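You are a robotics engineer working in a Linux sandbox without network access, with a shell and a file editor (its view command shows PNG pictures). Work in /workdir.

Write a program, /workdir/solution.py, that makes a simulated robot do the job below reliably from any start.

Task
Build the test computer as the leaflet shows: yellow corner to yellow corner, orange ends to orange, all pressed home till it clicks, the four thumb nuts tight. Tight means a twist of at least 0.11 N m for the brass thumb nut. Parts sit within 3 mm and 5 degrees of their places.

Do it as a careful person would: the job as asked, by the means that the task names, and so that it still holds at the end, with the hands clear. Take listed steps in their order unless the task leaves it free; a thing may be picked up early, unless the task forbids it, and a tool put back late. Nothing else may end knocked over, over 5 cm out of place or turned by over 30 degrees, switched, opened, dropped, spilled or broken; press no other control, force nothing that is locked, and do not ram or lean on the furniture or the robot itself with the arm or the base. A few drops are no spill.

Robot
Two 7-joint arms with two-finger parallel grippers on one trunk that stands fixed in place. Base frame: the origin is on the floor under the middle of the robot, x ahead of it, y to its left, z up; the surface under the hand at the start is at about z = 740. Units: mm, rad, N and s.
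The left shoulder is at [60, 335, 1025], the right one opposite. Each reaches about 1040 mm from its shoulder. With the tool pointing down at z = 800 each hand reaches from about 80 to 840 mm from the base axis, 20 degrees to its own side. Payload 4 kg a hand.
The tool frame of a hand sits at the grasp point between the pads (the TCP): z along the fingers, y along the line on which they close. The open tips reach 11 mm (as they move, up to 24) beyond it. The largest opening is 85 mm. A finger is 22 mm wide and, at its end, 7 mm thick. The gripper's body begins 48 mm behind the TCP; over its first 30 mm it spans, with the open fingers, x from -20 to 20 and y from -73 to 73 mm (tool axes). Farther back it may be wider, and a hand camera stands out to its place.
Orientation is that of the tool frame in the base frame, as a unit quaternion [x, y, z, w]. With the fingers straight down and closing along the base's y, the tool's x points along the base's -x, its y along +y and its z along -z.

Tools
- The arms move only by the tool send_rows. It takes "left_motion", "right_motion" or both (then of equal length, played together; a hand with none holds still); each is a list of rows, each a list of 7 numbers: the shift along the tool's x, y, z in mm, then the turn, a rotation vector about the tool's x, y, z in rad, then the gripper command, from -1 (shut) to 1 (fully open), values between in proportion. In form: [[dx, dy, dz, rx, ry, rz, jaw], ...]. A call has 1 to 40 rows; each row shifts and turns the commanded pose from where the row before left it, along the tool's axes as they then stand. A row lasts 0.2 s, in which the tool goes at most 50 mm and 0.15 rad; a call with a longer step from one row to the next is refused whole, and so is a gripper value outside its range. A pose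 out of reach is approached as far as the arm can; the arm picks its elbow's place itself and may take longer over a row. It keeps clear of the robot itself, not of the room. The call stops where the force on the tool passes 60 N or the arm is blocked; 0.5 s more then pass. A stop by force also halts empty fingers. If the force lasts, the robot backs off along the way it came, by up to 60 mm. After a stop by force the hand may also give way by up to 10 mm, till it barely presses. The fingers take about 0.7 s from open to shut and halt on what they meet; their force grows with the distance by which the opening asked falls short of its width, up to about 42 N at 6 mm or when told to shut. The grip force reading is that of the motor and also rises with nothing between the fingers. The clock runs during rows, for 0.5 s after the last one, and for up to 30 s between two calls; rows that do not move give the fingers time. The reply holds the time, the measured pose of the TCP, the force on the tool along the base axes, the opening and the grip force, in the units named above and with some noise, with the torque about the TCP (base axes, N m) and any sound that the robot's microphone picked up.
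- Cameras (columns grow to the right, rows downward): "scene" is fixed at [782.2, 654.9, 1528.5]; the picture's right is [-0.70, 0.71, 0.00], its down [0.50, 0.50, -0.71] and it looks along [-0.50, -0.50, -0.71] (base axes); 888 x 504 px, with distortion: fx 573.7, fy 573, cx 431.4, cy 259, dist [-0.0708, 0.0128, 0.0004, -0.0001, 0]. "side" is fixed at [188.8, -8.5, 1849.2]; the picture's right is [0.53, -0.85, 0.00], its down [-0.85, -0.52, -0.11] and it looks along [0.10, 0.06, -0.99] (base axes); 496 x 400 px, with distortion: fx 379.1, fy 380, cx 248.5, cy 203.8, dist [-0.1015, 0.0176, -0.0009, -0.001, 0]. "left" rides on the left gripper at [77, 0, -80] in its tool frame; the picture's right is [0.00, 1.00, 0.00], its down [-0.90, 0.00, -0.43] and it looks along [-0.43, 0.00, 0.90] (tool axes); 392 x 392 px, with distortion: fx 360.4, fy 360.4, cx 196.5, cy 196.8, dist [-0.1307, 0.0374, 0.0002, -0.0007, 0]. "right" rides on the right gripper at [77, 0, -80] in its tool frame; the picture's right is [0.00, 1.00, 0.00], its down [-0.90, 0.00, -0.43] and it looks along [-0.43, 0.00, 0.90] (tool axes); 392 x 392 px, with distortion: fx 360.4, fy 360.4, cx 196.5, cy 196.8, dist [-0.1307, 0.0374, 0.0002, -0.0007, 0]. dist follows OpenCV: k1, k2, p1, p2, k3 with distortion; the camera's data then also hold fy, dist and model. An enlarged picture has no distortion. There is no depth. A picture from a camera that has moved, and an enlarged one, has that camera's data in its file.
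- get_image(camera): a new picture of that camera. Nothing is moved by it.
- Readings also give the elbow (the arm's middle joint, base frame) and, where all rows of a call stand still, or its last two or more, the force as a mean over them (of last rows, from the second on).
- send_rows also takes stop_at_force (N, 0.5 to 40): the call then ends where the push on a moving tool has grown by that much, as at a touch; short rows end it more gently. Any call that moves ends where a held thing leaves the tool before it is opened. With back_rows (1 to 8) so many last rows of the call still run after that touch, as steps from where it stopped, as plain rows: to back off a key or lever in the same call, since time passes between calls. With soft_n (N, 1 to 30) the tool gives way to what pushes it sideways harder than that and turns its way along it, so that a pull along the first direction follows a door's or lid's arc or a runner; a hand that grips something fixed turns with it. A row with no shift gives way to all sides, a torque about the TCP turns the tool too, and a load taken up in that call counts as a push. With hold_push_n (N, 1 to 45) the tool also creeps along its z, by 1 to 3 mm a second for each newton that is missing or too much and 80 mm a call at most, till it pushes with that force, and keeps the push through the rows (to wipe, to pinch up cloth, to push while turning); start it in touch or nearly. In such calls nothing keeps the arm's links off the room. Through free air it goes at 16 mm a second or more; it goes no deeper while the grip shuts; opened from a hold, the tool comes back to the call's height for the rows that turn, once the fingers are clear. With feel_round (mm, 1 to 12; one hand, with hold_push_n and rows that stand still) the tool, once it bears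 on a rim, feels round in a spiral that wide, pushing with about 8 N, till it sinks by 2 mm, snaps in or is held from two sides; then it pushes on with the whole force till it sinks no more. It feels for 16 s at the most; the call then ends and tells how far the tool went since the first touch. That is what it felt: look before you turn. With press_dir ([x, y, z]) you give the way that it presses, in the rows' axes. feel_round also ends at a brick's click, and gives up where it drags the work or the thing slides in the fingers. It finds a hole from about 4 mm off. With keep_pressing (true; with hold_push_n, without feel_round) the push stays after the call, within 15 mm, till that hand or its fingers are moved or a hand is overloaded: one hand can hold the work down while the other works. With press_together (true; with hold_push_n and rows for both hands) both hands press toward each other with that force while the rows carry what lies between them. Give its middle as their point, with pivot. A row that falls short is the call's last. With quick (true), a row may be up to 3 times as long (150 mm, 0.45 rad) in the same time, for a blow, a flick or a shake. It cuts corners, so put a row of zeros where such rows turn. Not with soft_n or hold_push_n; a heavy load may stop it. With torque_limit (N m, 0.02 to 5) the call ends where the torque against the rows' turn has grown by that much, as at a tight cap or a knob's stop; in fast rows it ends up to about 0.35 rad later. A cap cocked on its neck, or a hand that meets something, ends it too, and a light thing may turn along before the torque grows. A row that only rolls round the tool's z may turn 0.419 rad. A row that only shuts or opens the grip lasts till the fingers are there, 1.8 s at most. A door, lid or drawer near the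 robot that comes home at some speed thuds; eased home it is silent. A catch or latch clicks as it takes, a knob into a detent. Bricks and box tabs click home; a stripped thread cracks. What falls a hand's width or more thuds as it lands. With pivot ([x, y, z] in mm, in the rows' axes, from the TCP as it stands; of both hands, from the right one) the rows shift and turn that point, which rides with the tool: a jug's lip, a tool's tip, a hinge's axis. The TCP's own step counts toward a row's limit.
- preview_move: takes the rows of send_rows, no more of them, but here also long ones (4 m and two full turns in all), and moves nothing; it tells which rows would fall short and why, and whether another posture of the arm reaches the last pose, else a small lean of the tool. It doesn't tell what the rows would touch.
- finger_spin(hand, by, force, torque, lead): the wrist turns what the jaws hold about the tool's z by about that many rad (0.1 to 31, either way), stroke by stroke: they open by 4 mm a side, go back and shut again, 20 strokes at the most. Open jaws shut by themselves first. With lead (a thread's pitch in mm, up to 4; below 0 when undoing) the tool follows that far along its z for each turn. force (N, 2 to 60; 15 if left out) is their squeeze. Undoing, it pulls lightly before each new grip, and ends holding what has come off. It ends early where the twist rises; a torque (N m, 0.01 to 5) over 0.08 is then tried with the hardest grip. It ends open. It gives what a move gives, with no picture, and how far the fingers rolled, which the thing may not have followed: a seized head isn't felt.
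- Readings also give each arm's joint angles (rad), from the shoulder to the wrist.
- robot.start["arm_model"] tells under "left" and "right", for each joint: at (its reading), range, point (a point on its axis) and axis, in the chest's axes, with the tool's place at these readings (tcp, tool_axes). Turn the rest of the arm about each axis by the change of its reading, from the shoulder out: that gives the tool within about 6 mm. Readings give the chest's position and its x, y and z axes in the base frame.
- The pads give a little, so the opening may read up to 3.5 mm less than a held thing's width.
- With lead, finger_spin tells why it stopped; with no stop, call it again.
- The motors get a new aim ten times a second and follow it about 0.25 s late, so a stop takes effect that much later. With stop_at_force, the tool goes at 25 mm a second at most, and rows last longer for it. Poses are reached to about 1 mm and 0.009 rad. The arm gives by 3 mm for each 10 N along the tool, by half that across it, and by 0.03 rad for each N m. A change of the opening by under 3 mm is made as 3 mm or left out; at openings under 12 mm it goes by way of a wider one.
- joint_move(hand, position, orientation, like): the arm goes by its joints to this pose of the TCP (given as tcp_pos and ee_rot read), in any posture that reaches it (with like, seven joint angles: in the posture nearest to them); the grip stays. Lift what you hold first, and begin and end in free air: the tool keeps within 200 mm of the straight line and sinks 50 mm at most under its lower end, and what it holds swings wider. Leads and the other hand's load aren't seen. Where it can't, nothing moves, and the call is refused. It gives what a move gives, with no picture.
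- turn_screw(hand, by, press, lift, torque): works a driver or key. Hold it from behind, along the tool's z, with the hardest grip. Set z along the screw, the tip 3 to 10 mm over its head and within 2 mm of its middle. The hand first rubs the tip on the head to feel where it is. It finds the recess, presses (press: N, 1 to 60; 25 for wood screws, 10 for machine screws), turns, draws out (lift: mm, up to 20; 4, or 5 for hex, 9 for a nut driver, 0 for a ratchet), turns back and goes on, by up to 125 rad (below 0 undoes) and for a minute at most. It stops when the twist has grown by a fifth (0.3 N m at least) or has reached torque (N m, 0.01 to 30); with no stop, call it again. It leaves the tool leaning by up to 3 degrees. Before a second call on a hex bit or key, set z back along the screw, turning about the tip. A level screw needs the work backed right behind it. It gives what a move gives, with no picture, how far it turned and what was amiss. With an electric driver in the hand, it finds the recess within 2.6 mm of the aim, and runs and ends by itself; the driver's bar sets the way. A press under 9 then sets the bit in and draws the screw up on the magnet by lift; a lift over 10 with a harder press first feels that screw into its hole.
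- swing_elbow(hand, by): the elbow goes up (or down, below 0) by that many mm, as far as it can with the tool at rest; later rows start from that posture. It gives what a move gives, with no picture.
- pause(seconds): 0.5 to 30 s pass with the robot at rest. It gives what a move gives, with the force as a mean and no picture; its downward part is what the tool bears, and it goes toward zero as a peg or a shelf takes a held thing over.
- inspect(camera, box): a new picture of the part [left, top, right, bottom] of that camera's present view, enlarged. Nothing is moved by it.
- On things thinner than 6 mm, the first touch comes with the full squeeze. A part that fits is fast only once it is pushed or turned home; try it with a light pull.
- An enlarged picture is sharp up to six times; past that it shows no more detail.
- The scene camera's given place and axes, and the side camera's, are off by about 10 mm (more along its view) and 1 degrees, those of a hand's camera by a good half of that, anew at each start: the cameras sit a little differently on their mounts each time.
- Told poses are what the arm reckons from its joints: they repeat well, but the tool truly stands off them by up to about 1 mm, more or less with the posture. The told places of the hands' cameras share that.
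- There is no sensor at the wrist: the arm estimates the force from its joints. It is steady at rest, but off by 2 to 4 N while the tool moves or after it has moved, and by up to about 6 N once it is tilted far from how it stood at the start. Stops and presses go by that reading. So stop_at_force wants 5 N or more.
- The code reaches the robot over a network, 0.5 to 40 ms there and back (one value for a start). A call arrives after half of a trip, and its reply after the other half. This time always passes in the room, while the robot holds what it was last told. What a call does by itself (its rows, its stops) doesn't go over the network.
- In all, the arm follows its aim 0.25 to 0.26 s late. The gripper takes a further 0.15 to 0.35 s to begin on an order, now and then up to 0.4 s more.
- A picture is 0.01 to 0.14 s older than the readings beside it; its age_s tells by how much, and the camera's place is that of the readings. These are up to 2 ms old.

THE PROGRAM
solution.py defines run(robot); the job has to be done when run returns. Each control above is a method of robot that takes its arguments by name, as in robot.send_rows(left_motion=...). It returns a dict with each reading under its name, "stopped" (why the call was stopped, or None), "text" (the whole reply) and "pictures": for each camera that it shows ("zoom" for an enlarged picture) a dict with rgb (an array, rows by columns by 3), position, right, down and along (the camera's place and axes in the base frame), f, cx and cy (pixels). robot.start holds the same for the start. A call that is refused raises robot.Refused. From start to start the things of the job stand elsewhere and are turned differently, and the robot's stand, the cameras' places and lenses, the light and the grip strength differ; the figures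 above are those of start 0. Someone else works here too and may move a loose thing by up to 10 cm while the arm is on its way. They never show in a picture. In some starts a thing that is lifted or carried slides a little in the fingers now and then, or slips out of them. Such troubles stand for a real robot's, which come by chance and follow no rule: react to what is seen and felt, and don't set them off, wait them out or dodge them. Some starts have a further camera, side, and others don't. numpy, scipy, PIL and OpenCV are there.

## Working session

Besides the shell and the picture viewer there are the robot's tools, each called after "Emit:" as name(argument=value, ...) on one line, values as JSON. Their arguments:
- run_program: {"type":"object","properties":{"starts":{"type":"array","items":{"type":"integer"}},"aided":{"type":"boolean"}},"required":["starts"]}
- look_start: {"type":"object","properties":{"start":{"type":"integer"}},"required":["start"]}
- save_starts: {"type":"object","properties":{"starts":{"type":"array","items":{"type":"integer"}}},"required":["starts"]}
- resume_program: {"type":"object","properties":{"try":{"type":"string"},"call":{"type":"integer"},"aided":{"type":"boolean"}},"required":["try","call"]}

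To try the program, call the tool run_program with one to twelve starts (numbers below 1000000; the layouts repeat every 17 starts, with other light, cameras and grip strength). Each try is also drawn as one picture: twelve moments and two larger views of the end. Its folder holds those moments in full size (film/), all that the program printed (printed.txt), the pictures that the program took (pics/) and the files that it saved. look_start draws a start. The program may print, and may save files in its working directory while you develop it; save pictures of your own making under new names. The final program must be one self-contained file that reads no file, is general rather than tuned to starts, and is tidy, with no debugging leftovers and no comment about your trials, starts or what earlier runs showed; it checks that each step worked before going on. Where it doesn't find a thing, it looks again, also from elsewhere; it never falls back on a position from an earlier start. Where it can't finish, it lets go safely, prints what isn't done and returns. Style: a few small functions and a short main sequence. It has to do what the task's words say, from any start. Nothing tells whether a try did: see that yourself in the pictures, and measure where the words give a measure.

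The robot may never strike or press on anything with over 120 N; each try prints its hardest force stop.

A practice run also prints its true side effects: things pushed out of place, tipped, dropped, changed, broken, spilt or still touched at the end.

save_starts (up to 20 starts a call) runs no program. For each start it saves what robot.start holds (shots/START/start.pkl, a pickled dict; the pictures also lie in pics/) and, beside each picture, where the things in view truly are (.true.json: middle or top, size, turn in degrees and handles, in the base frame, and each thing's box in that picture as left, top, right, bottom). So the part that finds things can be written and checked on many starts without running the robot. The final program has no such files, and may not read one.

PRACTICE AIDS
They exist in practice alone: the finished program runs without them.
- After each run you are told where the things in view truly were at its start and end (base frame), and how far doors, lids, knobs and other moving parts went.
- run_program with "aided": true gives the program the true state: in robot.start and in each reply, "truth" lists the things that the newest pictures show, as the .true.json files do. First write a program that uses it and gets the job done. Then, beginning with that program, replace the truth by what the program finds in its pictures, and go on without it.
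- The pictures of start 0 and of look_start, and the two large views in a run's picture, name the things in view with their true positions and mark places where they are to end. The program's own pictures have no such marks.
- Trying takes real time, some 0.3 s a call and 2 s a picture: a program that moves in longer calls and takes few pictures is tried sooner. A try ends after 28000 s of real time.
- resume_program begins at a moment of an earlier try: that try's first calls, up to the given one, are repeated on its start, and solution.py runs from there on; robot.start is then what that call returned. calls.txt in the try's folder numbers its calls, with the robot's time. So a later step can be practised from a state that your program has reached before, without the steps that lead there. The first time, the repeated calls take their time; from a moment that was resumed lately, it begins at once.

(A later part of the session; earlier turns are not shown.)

```bash
cd /workdir; wc -l w/src/*; cat w/src/a_geometry.py w/src/b_models.py
```

```text
  176 w/src/a_geometry.py
  187 w/src/b_models.py
  236 w/src/c_vision.py
  211 w/src/d_arm.py
  162 w/src/e_bench.py
  241 w/src/f_find.py
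  126 w/src/g_plan.py
  248 w/src/h_skills.py
   79 w/src/z_main.py
 1666 total
import collections
import contextlib
import functools
import itertools
import re

import cv2
import numpy as np
from scipy.spatial.transform import Rotation


class Trouble(Exception):
    """A step did not come out as it should."""


# ---------------------------------------------------------------- poses (4 x 4 matrices, mm)

def shift(x=0.0, y=0.0, z=0.0):
    T = np.eye(4)
    T[:3, 3] = x, y, z
    return T


def twist(v):
    """The pose with shift v[:3] and rotation vector v[3:]."""
    T = shift(*v[:3])
    T[:3, :3] = cv2.Rodrigues(np.array(v[3:6], float))[0]
    return T


def untwist(T):
    return np.r_[T[:3, 3], Rotation.from_matrix(T[:3, :3]).as_rotvec()]


def turn(axis, degrees):
    return twist(np.radians(degrees) * np.eye(6)[3 + "xyz".index(axis)])


def inv(T):
    back = np.eye(4)
    back[:3, :3] = T[:3, :3].T
    back[:3, 3] = -T[:3, 3] @ T[:3, :3]
    return back


def carry(T, points):
    return np.asarray(points, float) @ T[:3, :3].T + T[:3, 3]


def apart(A, B):
    """Distance (mm) and angle (degrees) between two poses."""
    v = untwist(inv(A) @ B)
    return np.linalg.norm(v[:3]), np.degrees(np.linalg.norm(v[3:]))


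def unit(v):
    return v / np.maximum(np.linalg.norm(v, axis=-1, keepdims=True), 1e-9)


def slant(T):
    """Degrees between a tool's or camera's z and straight down."""
    return np.degrees(np.arccos(np.clip(-T[2, 2], -1, 1)))


SAME, DOWN = np.eye(4), turn("y", 180)


# ---------------------------------------------------------------- solids made of boxes and upright rods

def box(x, y, z):
    """A box; each extent is a (from, to) pair, or a width centred on zero."""
    lo, hi = np.array([e if isinstance(e, tuple) else (-e / 2, e / 2) for e in (x, y, z)], float).T
    return np.r_[(lo + hi) / 2, np.abs(hi - lo) / 2, 0]


def block(x, y, dx, dy, z):
    return box((x - dx / 2, x + dx / 2), (y - dy / 2, y + dy / 2), z)


def rod(x, y, diameter, z):
    return np.r_[block(x, y, diameter, diameter, z)[:6], 1]


CORNERS = np.array(list(itertools.product((-1, 1), repeat=3)), float)


class Solid:
    """Pieces fill space and may be listed under their colour, where flat ones are only paint; marks only add edges."""

    def __init__(self, pieces=(), marks=(), spacing=1.0, **painted):
        self.pieces = np.array([piece for piece in itertools.chain(pieces, *painted.values()) if piece[3:6].all()])
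        self.drawn, self.spacing, self.painted = np.array([*self.pieces, *marks]), spacing, painted
        self.corners = (self.pieces[:, None, :3] + CORNERS * self.pieces[:, None, 3:6]).reshape(-1, 3)
        self.middle = (self.corners.min(0) + self.corners.max(0)) / 2
        self.radius = np.linalg.norm(self.corners - self.middle, axis=1).max()

    def edges(self):
        """Rows of piece number, place in the piece (-1..1), direction, and side for a rod's flank."""
        rows = []
        for k, piece in enumerate(self.drawn):
            half = piece[3:6]
            ends = [(-1, 1) if h else (1,) for h in half]
            if piece[6]:
                rim = np.pi * self.spread(np.pi * half[0])
                rows += [(k, np.cos(a), np.sin(a), z, -np.sin(a), np.cos(a), 0, 0) for z in ends[2] for a in rim]
                rows += [(k, 0, 0, z, 0, 0, 1, side) for side in (-1, 1) for z in self.spread(half[2])]
                continue
            for axis in range(3):
                places = itertools.product(*[self.spread(half[i]) if i == axis else ends[i] for i in range(3)])
                rows += [(k, *place, *np.eye(3)[axis], 0) for place in places]
        return np.array(rows)

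    def patches(self):
        """Points spread over the painted faces, as many for each colour, and the names of their colours."""
        chance, points = np.random.default_rng(0), []
        for pieces in map(np.array, self.painted.values()):
            areas = (pieces[:, [4, 5, 3]] * pieces[:, [5, 3, 4]]).ravel()
            for face in chance.choice(len(areas), 150, p=areas / areas.sum()):
                piece, place = pieces[face // 3], chance.uniform(-0.75, 0.75, 3)
                if piece[6] and face % 3 < 2:
                    place[:2] = unit(place[:2])
                else:
                    place[face % 3] = np.sign(place[face % 3])
                points.append(piece[:3] + piece[3:6] * place)
        return np.reshape(points, (-1, 3)), np.repeat(list(self.painted), 150)

    def paint(self, colour):
        """Points on the faces of that colour, or with no colour the corners."""
        return self.patches[0][self.patches[1] == colour] if colour else self.corners

    def spread(self, half):
        n = round(2 * half / self.spacing)
        return (np.arange(n) + 0.5) * 2 / max(n, 1) - 1

    def edge_points(self, rows, eye):
        """Where these edge rows lie as seen from the eye, or from each of several eyes."""
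        piece = self.drawn[rows[:, 0].astype(int)]
        way = eye[..., None, :2] - piece[:, :2]
        flank = np.arccos(np.minimum(1, piece[:, 3] / (np.linalg.norm(way, axis=-1) + 1e-6)))
        a = np.arctan2(way[..., 1], way[..., 0]) + rows[:, 7] * flank
        return piece[:, :3] + piece[:, 3:6] * (rows[:, 1:4] + np.stack([np.cos(a), np.sin(a), 0 * a], -1) * np.abs(rows[:, 7:]))

    def hides(self, points, eye, grow=-0.03):
        """Which points have a piece between them and the eye."""
        points, way = (np.moveaxis(a, -1, 0).astype(np.float32) for a in (points, eye - points + 1e-5))
        hidden = np.zeros(points.shape[1:], bool)
        for piece in self.pieces.astype(np.float32):
            start, half = [p - c for p, c in zip(points, piece)], piece[3:6] + np.float32(grow)
            spans = [(-s / w, h / np.abs(w)) for s, w, h in zip(start, way, half)]
            if piece[6]:
                a = way[0] ** 2 + way[1] ** 2
                square = half[0] ** 2 * a - (start[0] * way[1] - start[1] * way[0]) ** 2
                spans[:2] = [(-(start[0] * way[0] + start[1] * way[1]) / a, np.sign(square) * np.sqrt(np.abs(square)) / a)]
            enter = functools.reduce(np.maximum, [mid - reach for mid, reach in spans], 0)
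            hidden |= enter < functools.reduce(np.minimum, [mid + reach for mid, reach in spans], 1)
        return hidden

    def at(self, T):
        """The pieces as rows of middle, half sizes and axes, in the frame that T leads to."""
        return np.c_[carry(T, self.pieces[:, :3]), self.pieces[:, 3:6], np.tile(T[:3, :3].T.ravel(), (len(self.pieces), 1))]


def gaps(first, second, moves=np.zeros((1, 3))):
    """The least gap, up to 40 mm, between two sets of boxes, for each shift of the first set (separating axes)."""
    between = second[None, :, :3] - first[:, None, :3] - moves.mean(0)
    moves = moves - moves.mean(0)
    size = np.linalg.norm(first[:, 3:6], axis=1)[:, None] + np.linalg.norm(second[:, 3:6], axis=1)
    i, j = np.nonzero(np.linalg.norm(between, axis=2) - size < 40 + np.abs(moves).max())
    A, B = first[i, 6:].reshape(-1, 3, 3), second[j, 6:].reshape(-1, 3, 3)
    axes = unit(np.concatenate([A, B, np.cross(A[:, :, None], B[:, None] + 1e-5).reshape(-1, 9, 3)], axis=1))
    spans = np.abs(axes @ A.transpose(0, 2, 1)) @ first[i, 3:6, None] + np.abs(axes @ B.transpose(0, 2, 1)) @ second[j, 3:6, None]
    along, sway = axes @ between[i, j, :, None], np.abs(axes) @ np.abs(moves).max(0)[:, None]
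    near = (np.abs(along) - spans - sway).max(axis=(1, 2), initial=-np.inf) <= (np.abs(along) - spans + sway).max(axis=1).min(initial=40)
    return (np.abs(along[near] - axes[near] @ moves.T) - spans[near]).max(axis=1).min(axis=0, initial=40)


# ---------------------------------------------------------------- the gripper, in the tool's frame

def tip_reach(opening):
    return np.sqrt(57.49 ** 2 - (opening / 2 - 5.6) ** 2) - 33


@functools.cache
def fingers(narrow, wide):
    """The room that the fingers take between two openings."""
    near, far, pieces = tip_reach(wide), tip_reach(narrow), [box(40, 138, (-100, -58)), box(30, 60, (-70, -46))]
    for s in (-1, 1):
        inner, outer = s * narrow / 2, s * wide / 2
        pieces += [box(22, (inner, outer + s * 6.5), (near - 38, far - 3)), box(16, (inner, outer + s * 6.5), (far - 3, far)),
                   box(15, (inner, outer + s * 11), (near - 38, far - 6.5)), box(15, (inner, outer + s * 13.2), (near - 38, far - 9.5)),
                   *(box(width, (inner, s * (wide / 2 + 32 + max(37 - wide / 2, 0) * share)), (-70, far - back))
                     for width, back, share in ((30, 38, 0.15), (38, 54, 0.45), (38, 68, 0.75)))]
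    return Solid(pieces)


WRIST = Solid([box(78, 80, (-150, -95)), box((-58, 0), 50, (-122, -82)),
               box((0, 102), 34, (-130, -81)), box(96, 110, (-310, -140)), box((0, 85), 92, (-170, -132))])
SIGHT, SIGHT_PLACE = Solid([box(14, 18, (-130, -28))]), shift(z=20) @ turn("y", -37)
PALM = Solid([box(30, 60, (-70, -36))])
PAD_AXES = turn("x", 90)
OPEN_PADS = Solid([piece for s in (-1, 1) for piece in (
    box(22, (-26.5, 6), (s * 42.6, s * 44.1)), box(22, (-26.5, 6), (s * 44.1, s * 49.1)),
    box(12, (5.9, 11), (s * 42.6, s * 49.1)), *(rod(x, 6, 10, (s * 42.6, s * 49.1)) for x in (-6, 6)))], spacing=0.5)


# ---------------------------------------------------------------- the bench, in the frame of the seated board

TABLE, MAT, TABLE_EDGE = -38.2, -27.2, -200
STUDS = [(52, -96), (86, 96), (-86, 96), (-86, -68)]
POST = (81.1, -116.1)
PLATE = Solid([box((-107.6, 127.6), (-146.6, 122.6), (-21.6, -13.6)), rod(*POST, 10.6, (-13.6, 79.3)), rod(*POST, 3.7, (79.3, 87.5)),
               *(rod(*stud, 8.4, (-13.6, -1.6)) for stud in STUDS), *(rod(*stud, 3.8, (-1.6, 8.2)) for stud in STUDS)],
              [block(0, y, 121, 41, (-13.6, -13.6)) for y in (-60, 0, 60)], 1.5)
STUD = Solid([rod(0, 0, 3.8, (0, 8.2))], [rod(0, 0, 1.7, (10.4, 10.4))], 0.25)
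HOLDERS = Solid([block(x, y, dx, dy, (MAT, MAT + height)) for x, y, dx, dy, height in (
    (-58.2, -207.1, 26, 26, 13.6), (-62.2, -289.1, 48, 48, 15), (-62.2, -372.1, 20, 20, 8.6), (-128.2, -207.1, 18, 36, 9),
    (-128.2, -262.1, 19, 27.5, 10), (-128.2, -317.1, 18, 25.5, 10), (-128.2, -372.1, 20, 27.5, 13), (54.8, -227.1, 44, 44, 8),
    (54.8, -295.1, 95, 40.5, 12), (44.3, -353.1, 148, 20, 14), (44.3, -401.1, 148, 20, 14), (147.5, -274.2, 17, 96, 9.5),
    (59.8, 202.9, 152, 25, 14), (59.8, 332.9, 152, 25, 14), *((-100, y, 4, 4, 3) for y in (183, 236, 291, 347)))])
FLOORING = Solid([box((TABLE_EDGE, 700), 2000, (-100, TABLE)), box((-159.5, 178.5), (-422, 396.5), (TABLE, MAT))])
KIT = Solid(PLATE.pieces[1:], PLATE.drawn[len(PLATE.pieces):], 4, pink=HOLDERS.pieces, teal=FLOORING.pieces[1:], pale=PLATE.pieces[:1])
FURNITURE = Solid([box((-140, 300), (-730, -488), (TABLE, 30)), box((-170, 330), (425, 750), (TABLE, 50)),
                   box((-200, 900), (-900, -735), (TABLE, 900)), box((-600, -208), 2000, (-100, -10))])
LEAFLET = Solid([box((0, 297), 420, (-1, 0))], [], 3)
LEAFLET_STAND, LEAFLET_STRIP = (Solid([box((0, 330), width, (-100, 4))]) for width in (432, 720))
UNSEEN = Solid([box((200, 1200), 3000, (700, 900))])
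TRUNK = Solid([rod(60, 335, 110, (700, 1080)), rod(60, -335, 110, (700, 1080)), rod(0, 0, 90, (700, 1700))])


# ---------------------------------------------------------------- the parts, each upright with the end that goes in at z = 0

class Grip:
    """A bearing of the tool to a pair of faces, in the part's frame, with the width between them and how little it is liked."""

    def __init__(self, solid, pose, width, face, rolls, cost):
        self.solid, self.pose, self.width, self.face, self.rolls, self.cost = solid, pose, width, face, rolls, cost

    def shifts(self):
        """The shifts along the faces that give the pads a fair hold, and what each costs."""
        points, area = self.face
        (x, _, z), tip = carry(inv(self.pose), points).T, tip_reach(self.width)
        depths = z.min() - tip + np.linspace(2, min(np.ptp(z) + 8, 32), 24)
        moves = np.array(list(itertools.product(np.linspace(-1, 1, 13) * (x.max() + 7), [0], depths)))
        outward = np.hypot(np.maximum(np.abs(x - moves[:, :1]) - 6, 0), np.maximum(z - moves[:, 2:] - tip + 5, 0))
        hold = np.clip((4.3 - outward) / 2.3, 1e-6, 1)
        costs = 40 / (area * hold.mean(1)) + np.hypot(hold @ x, hold @ z) / hold.sum(1) / 8
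        gripper = np.vstack([solid.at(self.pose) for solid in (fingers(self.width + 1, self.width + 10), PALM, WRIST)])
        own = self.solid.at(SAME)
        own[:, 3:5] *= 1 - 0.3 * self.solid.pieces[:, 6:]
        fair = (area * hold.mean(1) > 14) & (gaps(gripper, own, moves @ self.pose[:3, :3].T) > 0.4)
        return moves[fair], costs[fair]


def grips(solid, piece, across, cost=0):
    """Grips all round a piece of the solid that close across z or across a bearing in degrees."""
    base = shift(*piece[:3]) @ (turn("x", 90) if across == "z" else turn("z", across - 90)) @ DOWN
    half = piece[3:6] * (0, 1, 1) if piece[6] else np.abs(piece[3:6] @ base[:3, :3])
    grid = np.array(list(itertools.product(np.linspace(-0.93, 0.93, 14), [0], np.linspace(-0.93, 0.93, 14))))
    face = carry(base, grid * half), np.maximum(2 * half[::2], 4).prod()
    return [Grip(solid, base @ turn("y", lean) @ turn("z", flip), round(2 * half[1], 1), face, piece[6], cost)
            for lean in range(0, 360, 10) for flip in (0, 180)]


def presses(z, opening=0, step=30):
    """Tool poses with the fingertips on a part's top, each with its opening."""
    return [(shift(z=z + tip_reach(opening)) @ turn("z", bearing) @ DOWN, opening) for bearing in range(0, 360, step)]


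TRIAL, NUDGE, PUSH = 19, 23, 30  # forces that show whether a part gives way, and that press a small or a stiff one home


class Part:
    """Seat is its place on the board, travel how far it slides in, home where its holder keeps it; with presses it clicks in."""

    def __init__(self, name, solid, holds, seat, travel, home=None, turns=(0, 180), presses=(), force=PUSH):
        self.name, self.solid, self.travel, self.turns, self.presses, self.force = name, solid, travel, turns, presses, force
        self.seat, self.home = shift(*seat), home and shift(*home)
        self.pose, self.last, self.seated, self.large = None, None, False, solid.radius > 50
        self.grips = [grip for hold in holds for grip in grips(solid, *hold)]

    def tire_of(self, used):
        """Make the grips from that side less liked, so that further attempts come to differ."""
        for grip in self.grips:
            grip.cost += 1.2 * (grip.pose[:3, 2] @ used.pose[:3, 2] > 0.96)

    def lose(self):
        self.last, self.pose = self.last if self.pose is None else self.pose, None


ROUND = range(0, 360, 30)
NUT_REST = 4.7  # the height over its seat at which a nut comes to rest on its stud
BOARD = Solid(
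    [block(-35.5, -92.6, 114.5, 23.4, (0, 32.5)), block(-34.2, -68.1, 84.5, 16.1, (0, 20.3)),
     block(-22, -5, 50.1, 50.1, (0, 3)), block(-84, 20, 9.6, 17.1, (0, 9.6)), block(47, -25, 8.7, 17.1, (0, 6.6)),
     block(40, -62, 6.4, 25, (0, 5.9)), block(47, 15, 18.1, 16.1, (0, 4)), block(72, -14.5, 7.8, 89.2, (0, 11)),
     block(83, 66, 7.7, 15.1, (0, 6.6)), block(-16, 97, 52.2, 10.2, (0, 12.5)), block(-27, -51.5, 78, 8, (0, 5)),
     *(rod(x, -5, 11.1, (0, 8)) for x in (-62, 18)), *(rod(47, y, 8.5, (0, 4)) for y in (1, 29)),
     *(block(-7, y, 144, 6.7, (0, 7)) for y in (54, 63.5, 73, 82.5)), *(rod(x, -42, 6, (0, 7)) for x in range(-62, 9, 10))],
    [block(-22, -5, 36.2, 36.2, (3.1, 3.1)), block(-22, -5, 16, 12, (3.1, 3.1)), *(rod(*stud, 4.6, (0, 0)) for stud in STUDS)], 1.2,
    green=[box(190, 210, (-1.6, 0))])
NUT = Solid([], [rod(0, 0, 4.4, (14, 14))], 0.4, gold=[rod(0, 0, 15, (5, 14)), rod(0, 0, 9.5, (0, 5))])
PROCESSOR = Solid([], [], 0.6, gold=[block(-12.5, 12.5, 5, 5, (5, 5))], green=[box(40, 40, (0, 1.3))], pale=[box(31.7, 31.7, (1.3, 5))])
FRAME = Solid([box(56.8, 56.8, (0, 6.8))], [box(34.7, 34.7, (6.8, 6.8))], 0.8,
              red=[piece for s in (-23, 23) for z in (0, 6.8) for piece in (block(s, 0, 10, 56, (z, z)), block(0, s, 56, 10, (z, z)))])
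HEAT_SINK = Solid([rod(0, y, 3.4, (0, 4)) for y in (-14, 14)], [], 0.8,
                  blue=[box(26, 36, (4, 7)), *(block(x, 0, 1.6, 36, (7, 18)) for x in np.linspace(-12.2, 12.2, 7))])
WIRELESS = Solid([], [], 0.5, gold=[box(1.0, 19.6, (0, 5.9))], pale=[box(8.3, 29.7, (5.9, 33.4))])
SECURITY = Solid([box(3, 11.6, (0, 6.5))], [], 0.4, red=[box(5.6, 15.4, (6.5, 27.7))])
BEEPER = Solid([], [rod(0, 0, 2.6, (23.7, 23.7))], 0.4, black=[rod(0, 0, 11.8, (14, 23.5)), box(5.1, 11, (6.1, 14)), box(2.5, 10, (0, 6.1))])
BOOT_STICK = Solid([], [], 0.5, gold=[box(7.5, 16.4, (9.4, 46.7))], pale=[box(4.4, 12, (0, 9.4))])
MEMORY = Solid([], [], 1.0, orange=[box((-66.5, -50), 6, (6, 35))], pale=[box((-50, 66.3), 6, (6, 35))], gold=[box(129, 1.3, (0, 6))])
COOLER = Solid(
    [box(84, 40.2, (37.5, 107.9)), box(92, 13.4, (15, 17)), *(rod(x, y, 5.9, (20, 109.6)) for x in (-28, 28) for y in (-12, 12)),
     *(piece for x in (-40, 40) for piece in (rod(x, 0, 4.2, (0.5, 15)), rod(x, 0, 8.6, (17, 23))))], [], 1.2,
    orange=[box(34, 34, (5.9, 14))],
    black=[box(88, (20, 48.7), (29, 32)), *(piece for s in (-1, 1) for piece in (block(s * 42.8, 34.3, 2.4, 28.8, (32, 68)), block(s * 38.6, 47.5, 10.8, 2.4, (32, 68))))])
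FAN = Solid([box(79.6, 25, (0, 79.6))], [], 1.0, orange=[box(32.2, 20, (79.6, 81.4))])
CARD = Solid([box((-1.6, 18.4), (-88.6, -87.6), (1.5, 77.2)), box((-1.6, 18.4), (-109.2, -87.6), (76.2, 77.2))], [rod(9.1, -101.6, 5.7, (77.2, 77.2))], 1.2,
             gold=[box(1.6, 80, (0, 8))], blue=[box(1.6, (-88.6, 60.5), (8, 66.5))], black=[box((0.8, 16.3), (-71.1, 51.1), (14.9, 65))])


def kit_parts():
    """The parts in the leaflet's order, each with the pieces by which it may be held and the ways across them."""
    def nut(x, y, z):
        holds = [(rod(0, 0, 16, (5, 14)), a) for a in range(0, 180, 15)] + [(box(6.6, 6.6, (0, 14)), "z")]
        return Part("thumb nut", NUT, holds, (x, y, z), 9, turns=ROUND)

    def memory(y, home):
        holds = [(box(110, 6, (20, 35)), 90), *((block(x, 0, 30, 1.3, (0, 35)), "z") for x in (-45, 0, 45))]
        return Part("memory module", MEMORY, holds, (-5, y, 1.5), 6, (44.8, home, MAT), (0,), presses(35))

    def module(name, solid, seat, travel, home, force=NUDGE):
        plug, body = sorted(solid.pieces, key=lambda piece: piece[2])
        top = body[2] + body[5]
        upper = box(*2 * body[3:5], (top - 18, top))
        holds = [(upper, 0), (upper, 90, 1), (box(*2 * plug[3:5], (0, top)), "z", 1)]
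        return Part(name, solid, holds, seat, travel, home, presses=presses(top), force=force)

    fins, rim = box(84, 40.2, (74, 107.9)), box(79.6, 25, (56, 79.6))
    return [
        Part("mainboard", BOARD, [(block(-20, -92.6, 30, 23.4, (19, 32.5)), 90)], (0, 0, 0), 10, (59.8, 267.9, -11.6), (0,)),
        *(nut(*stud, 0) for stud in STUDS[:3]),
        Part("processor", PROCESSOR, [(piece, a, cost) for piece, cost in zip(PROCESSOR.pieces, (4, 0)) for a in (0, 90)],
             (-22, -5, 3), 3, (-58.2, -207.1, -13.6), (0,)),
        Part("socket frame", FRAME, [(FRAME.pieces[0], a) for a in (0, 90)], (-22, -5, 0.5), 5, (-62.2, -289.1, -17.2),
             (0, 90, 180, 270), presses(6.8, 39, 90)),
        Part("chipset heat sink", HEAT_SINK, [(box(26, 36, (4, 18)), a, cost) for a, cost in ((0, 0), (90, 0.5), ("z", 2))],
             (47, 15, 0), 4, (-62.2, -372.1, -22.6), presses=presses(18)),
        module("wireless module", WIRELESS, (40, -62.4, 0.3), 6, (-128.2, -207.1, -23.2)),
        module("security module", SECURITY, (47, -25, 0.5), 6, (-128.2, -262.1, -23.2)),
        Part("beeper module", BEEPER, [(BEEPER.pieces[0], a) for a in range(0, 180, 15)] + [(box(2.5, 10, (0, 23.5)), "z", 1)]
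             + [(BEEPER.pieces[1], a, 2) for a in (0, 90)], (83, 66, 0.5), 6, (-128.2, -317.1, -23.2), presses=presses(23.5), force=NUDGE),
        module("boot stick", BOOT_STICK, (-84, 20, 0.5), 9, (-128.2, -372.1, -23.2), PUSH),
        memory(63.8, -353.1), memory(83.2, -401.1),
        Part("tower cooler", COOLER, [(fins, 90), (fins, 0)], (-22, -5, 2.4), 6, (54.8, -227.1, -25.2), (0,), presses(108)),
        Part("cooler fan", FAN, [(rim, 0), (rim, 90)], (-22, 28.3, 33.8), 80, (54.8, -295.1, MAT), presses=presses(81.4)),
        Part("video card", CARD, [(box((-0.8, 16.3), (-65, 35), (45, 65)), 0), *((block(0, y, 1.6, 24, (0, 66.5)), "z") for y in (-28, 28)),
                                  *((block(10, y, 12, 30, (14.9, 65)), "z") for y in (-55, 35))],
             (72, -14.5, 2), 9, (147.5, -274.2, MAT), (0,), presses(66.5)),
        nut(*POST, 79.3)]
```

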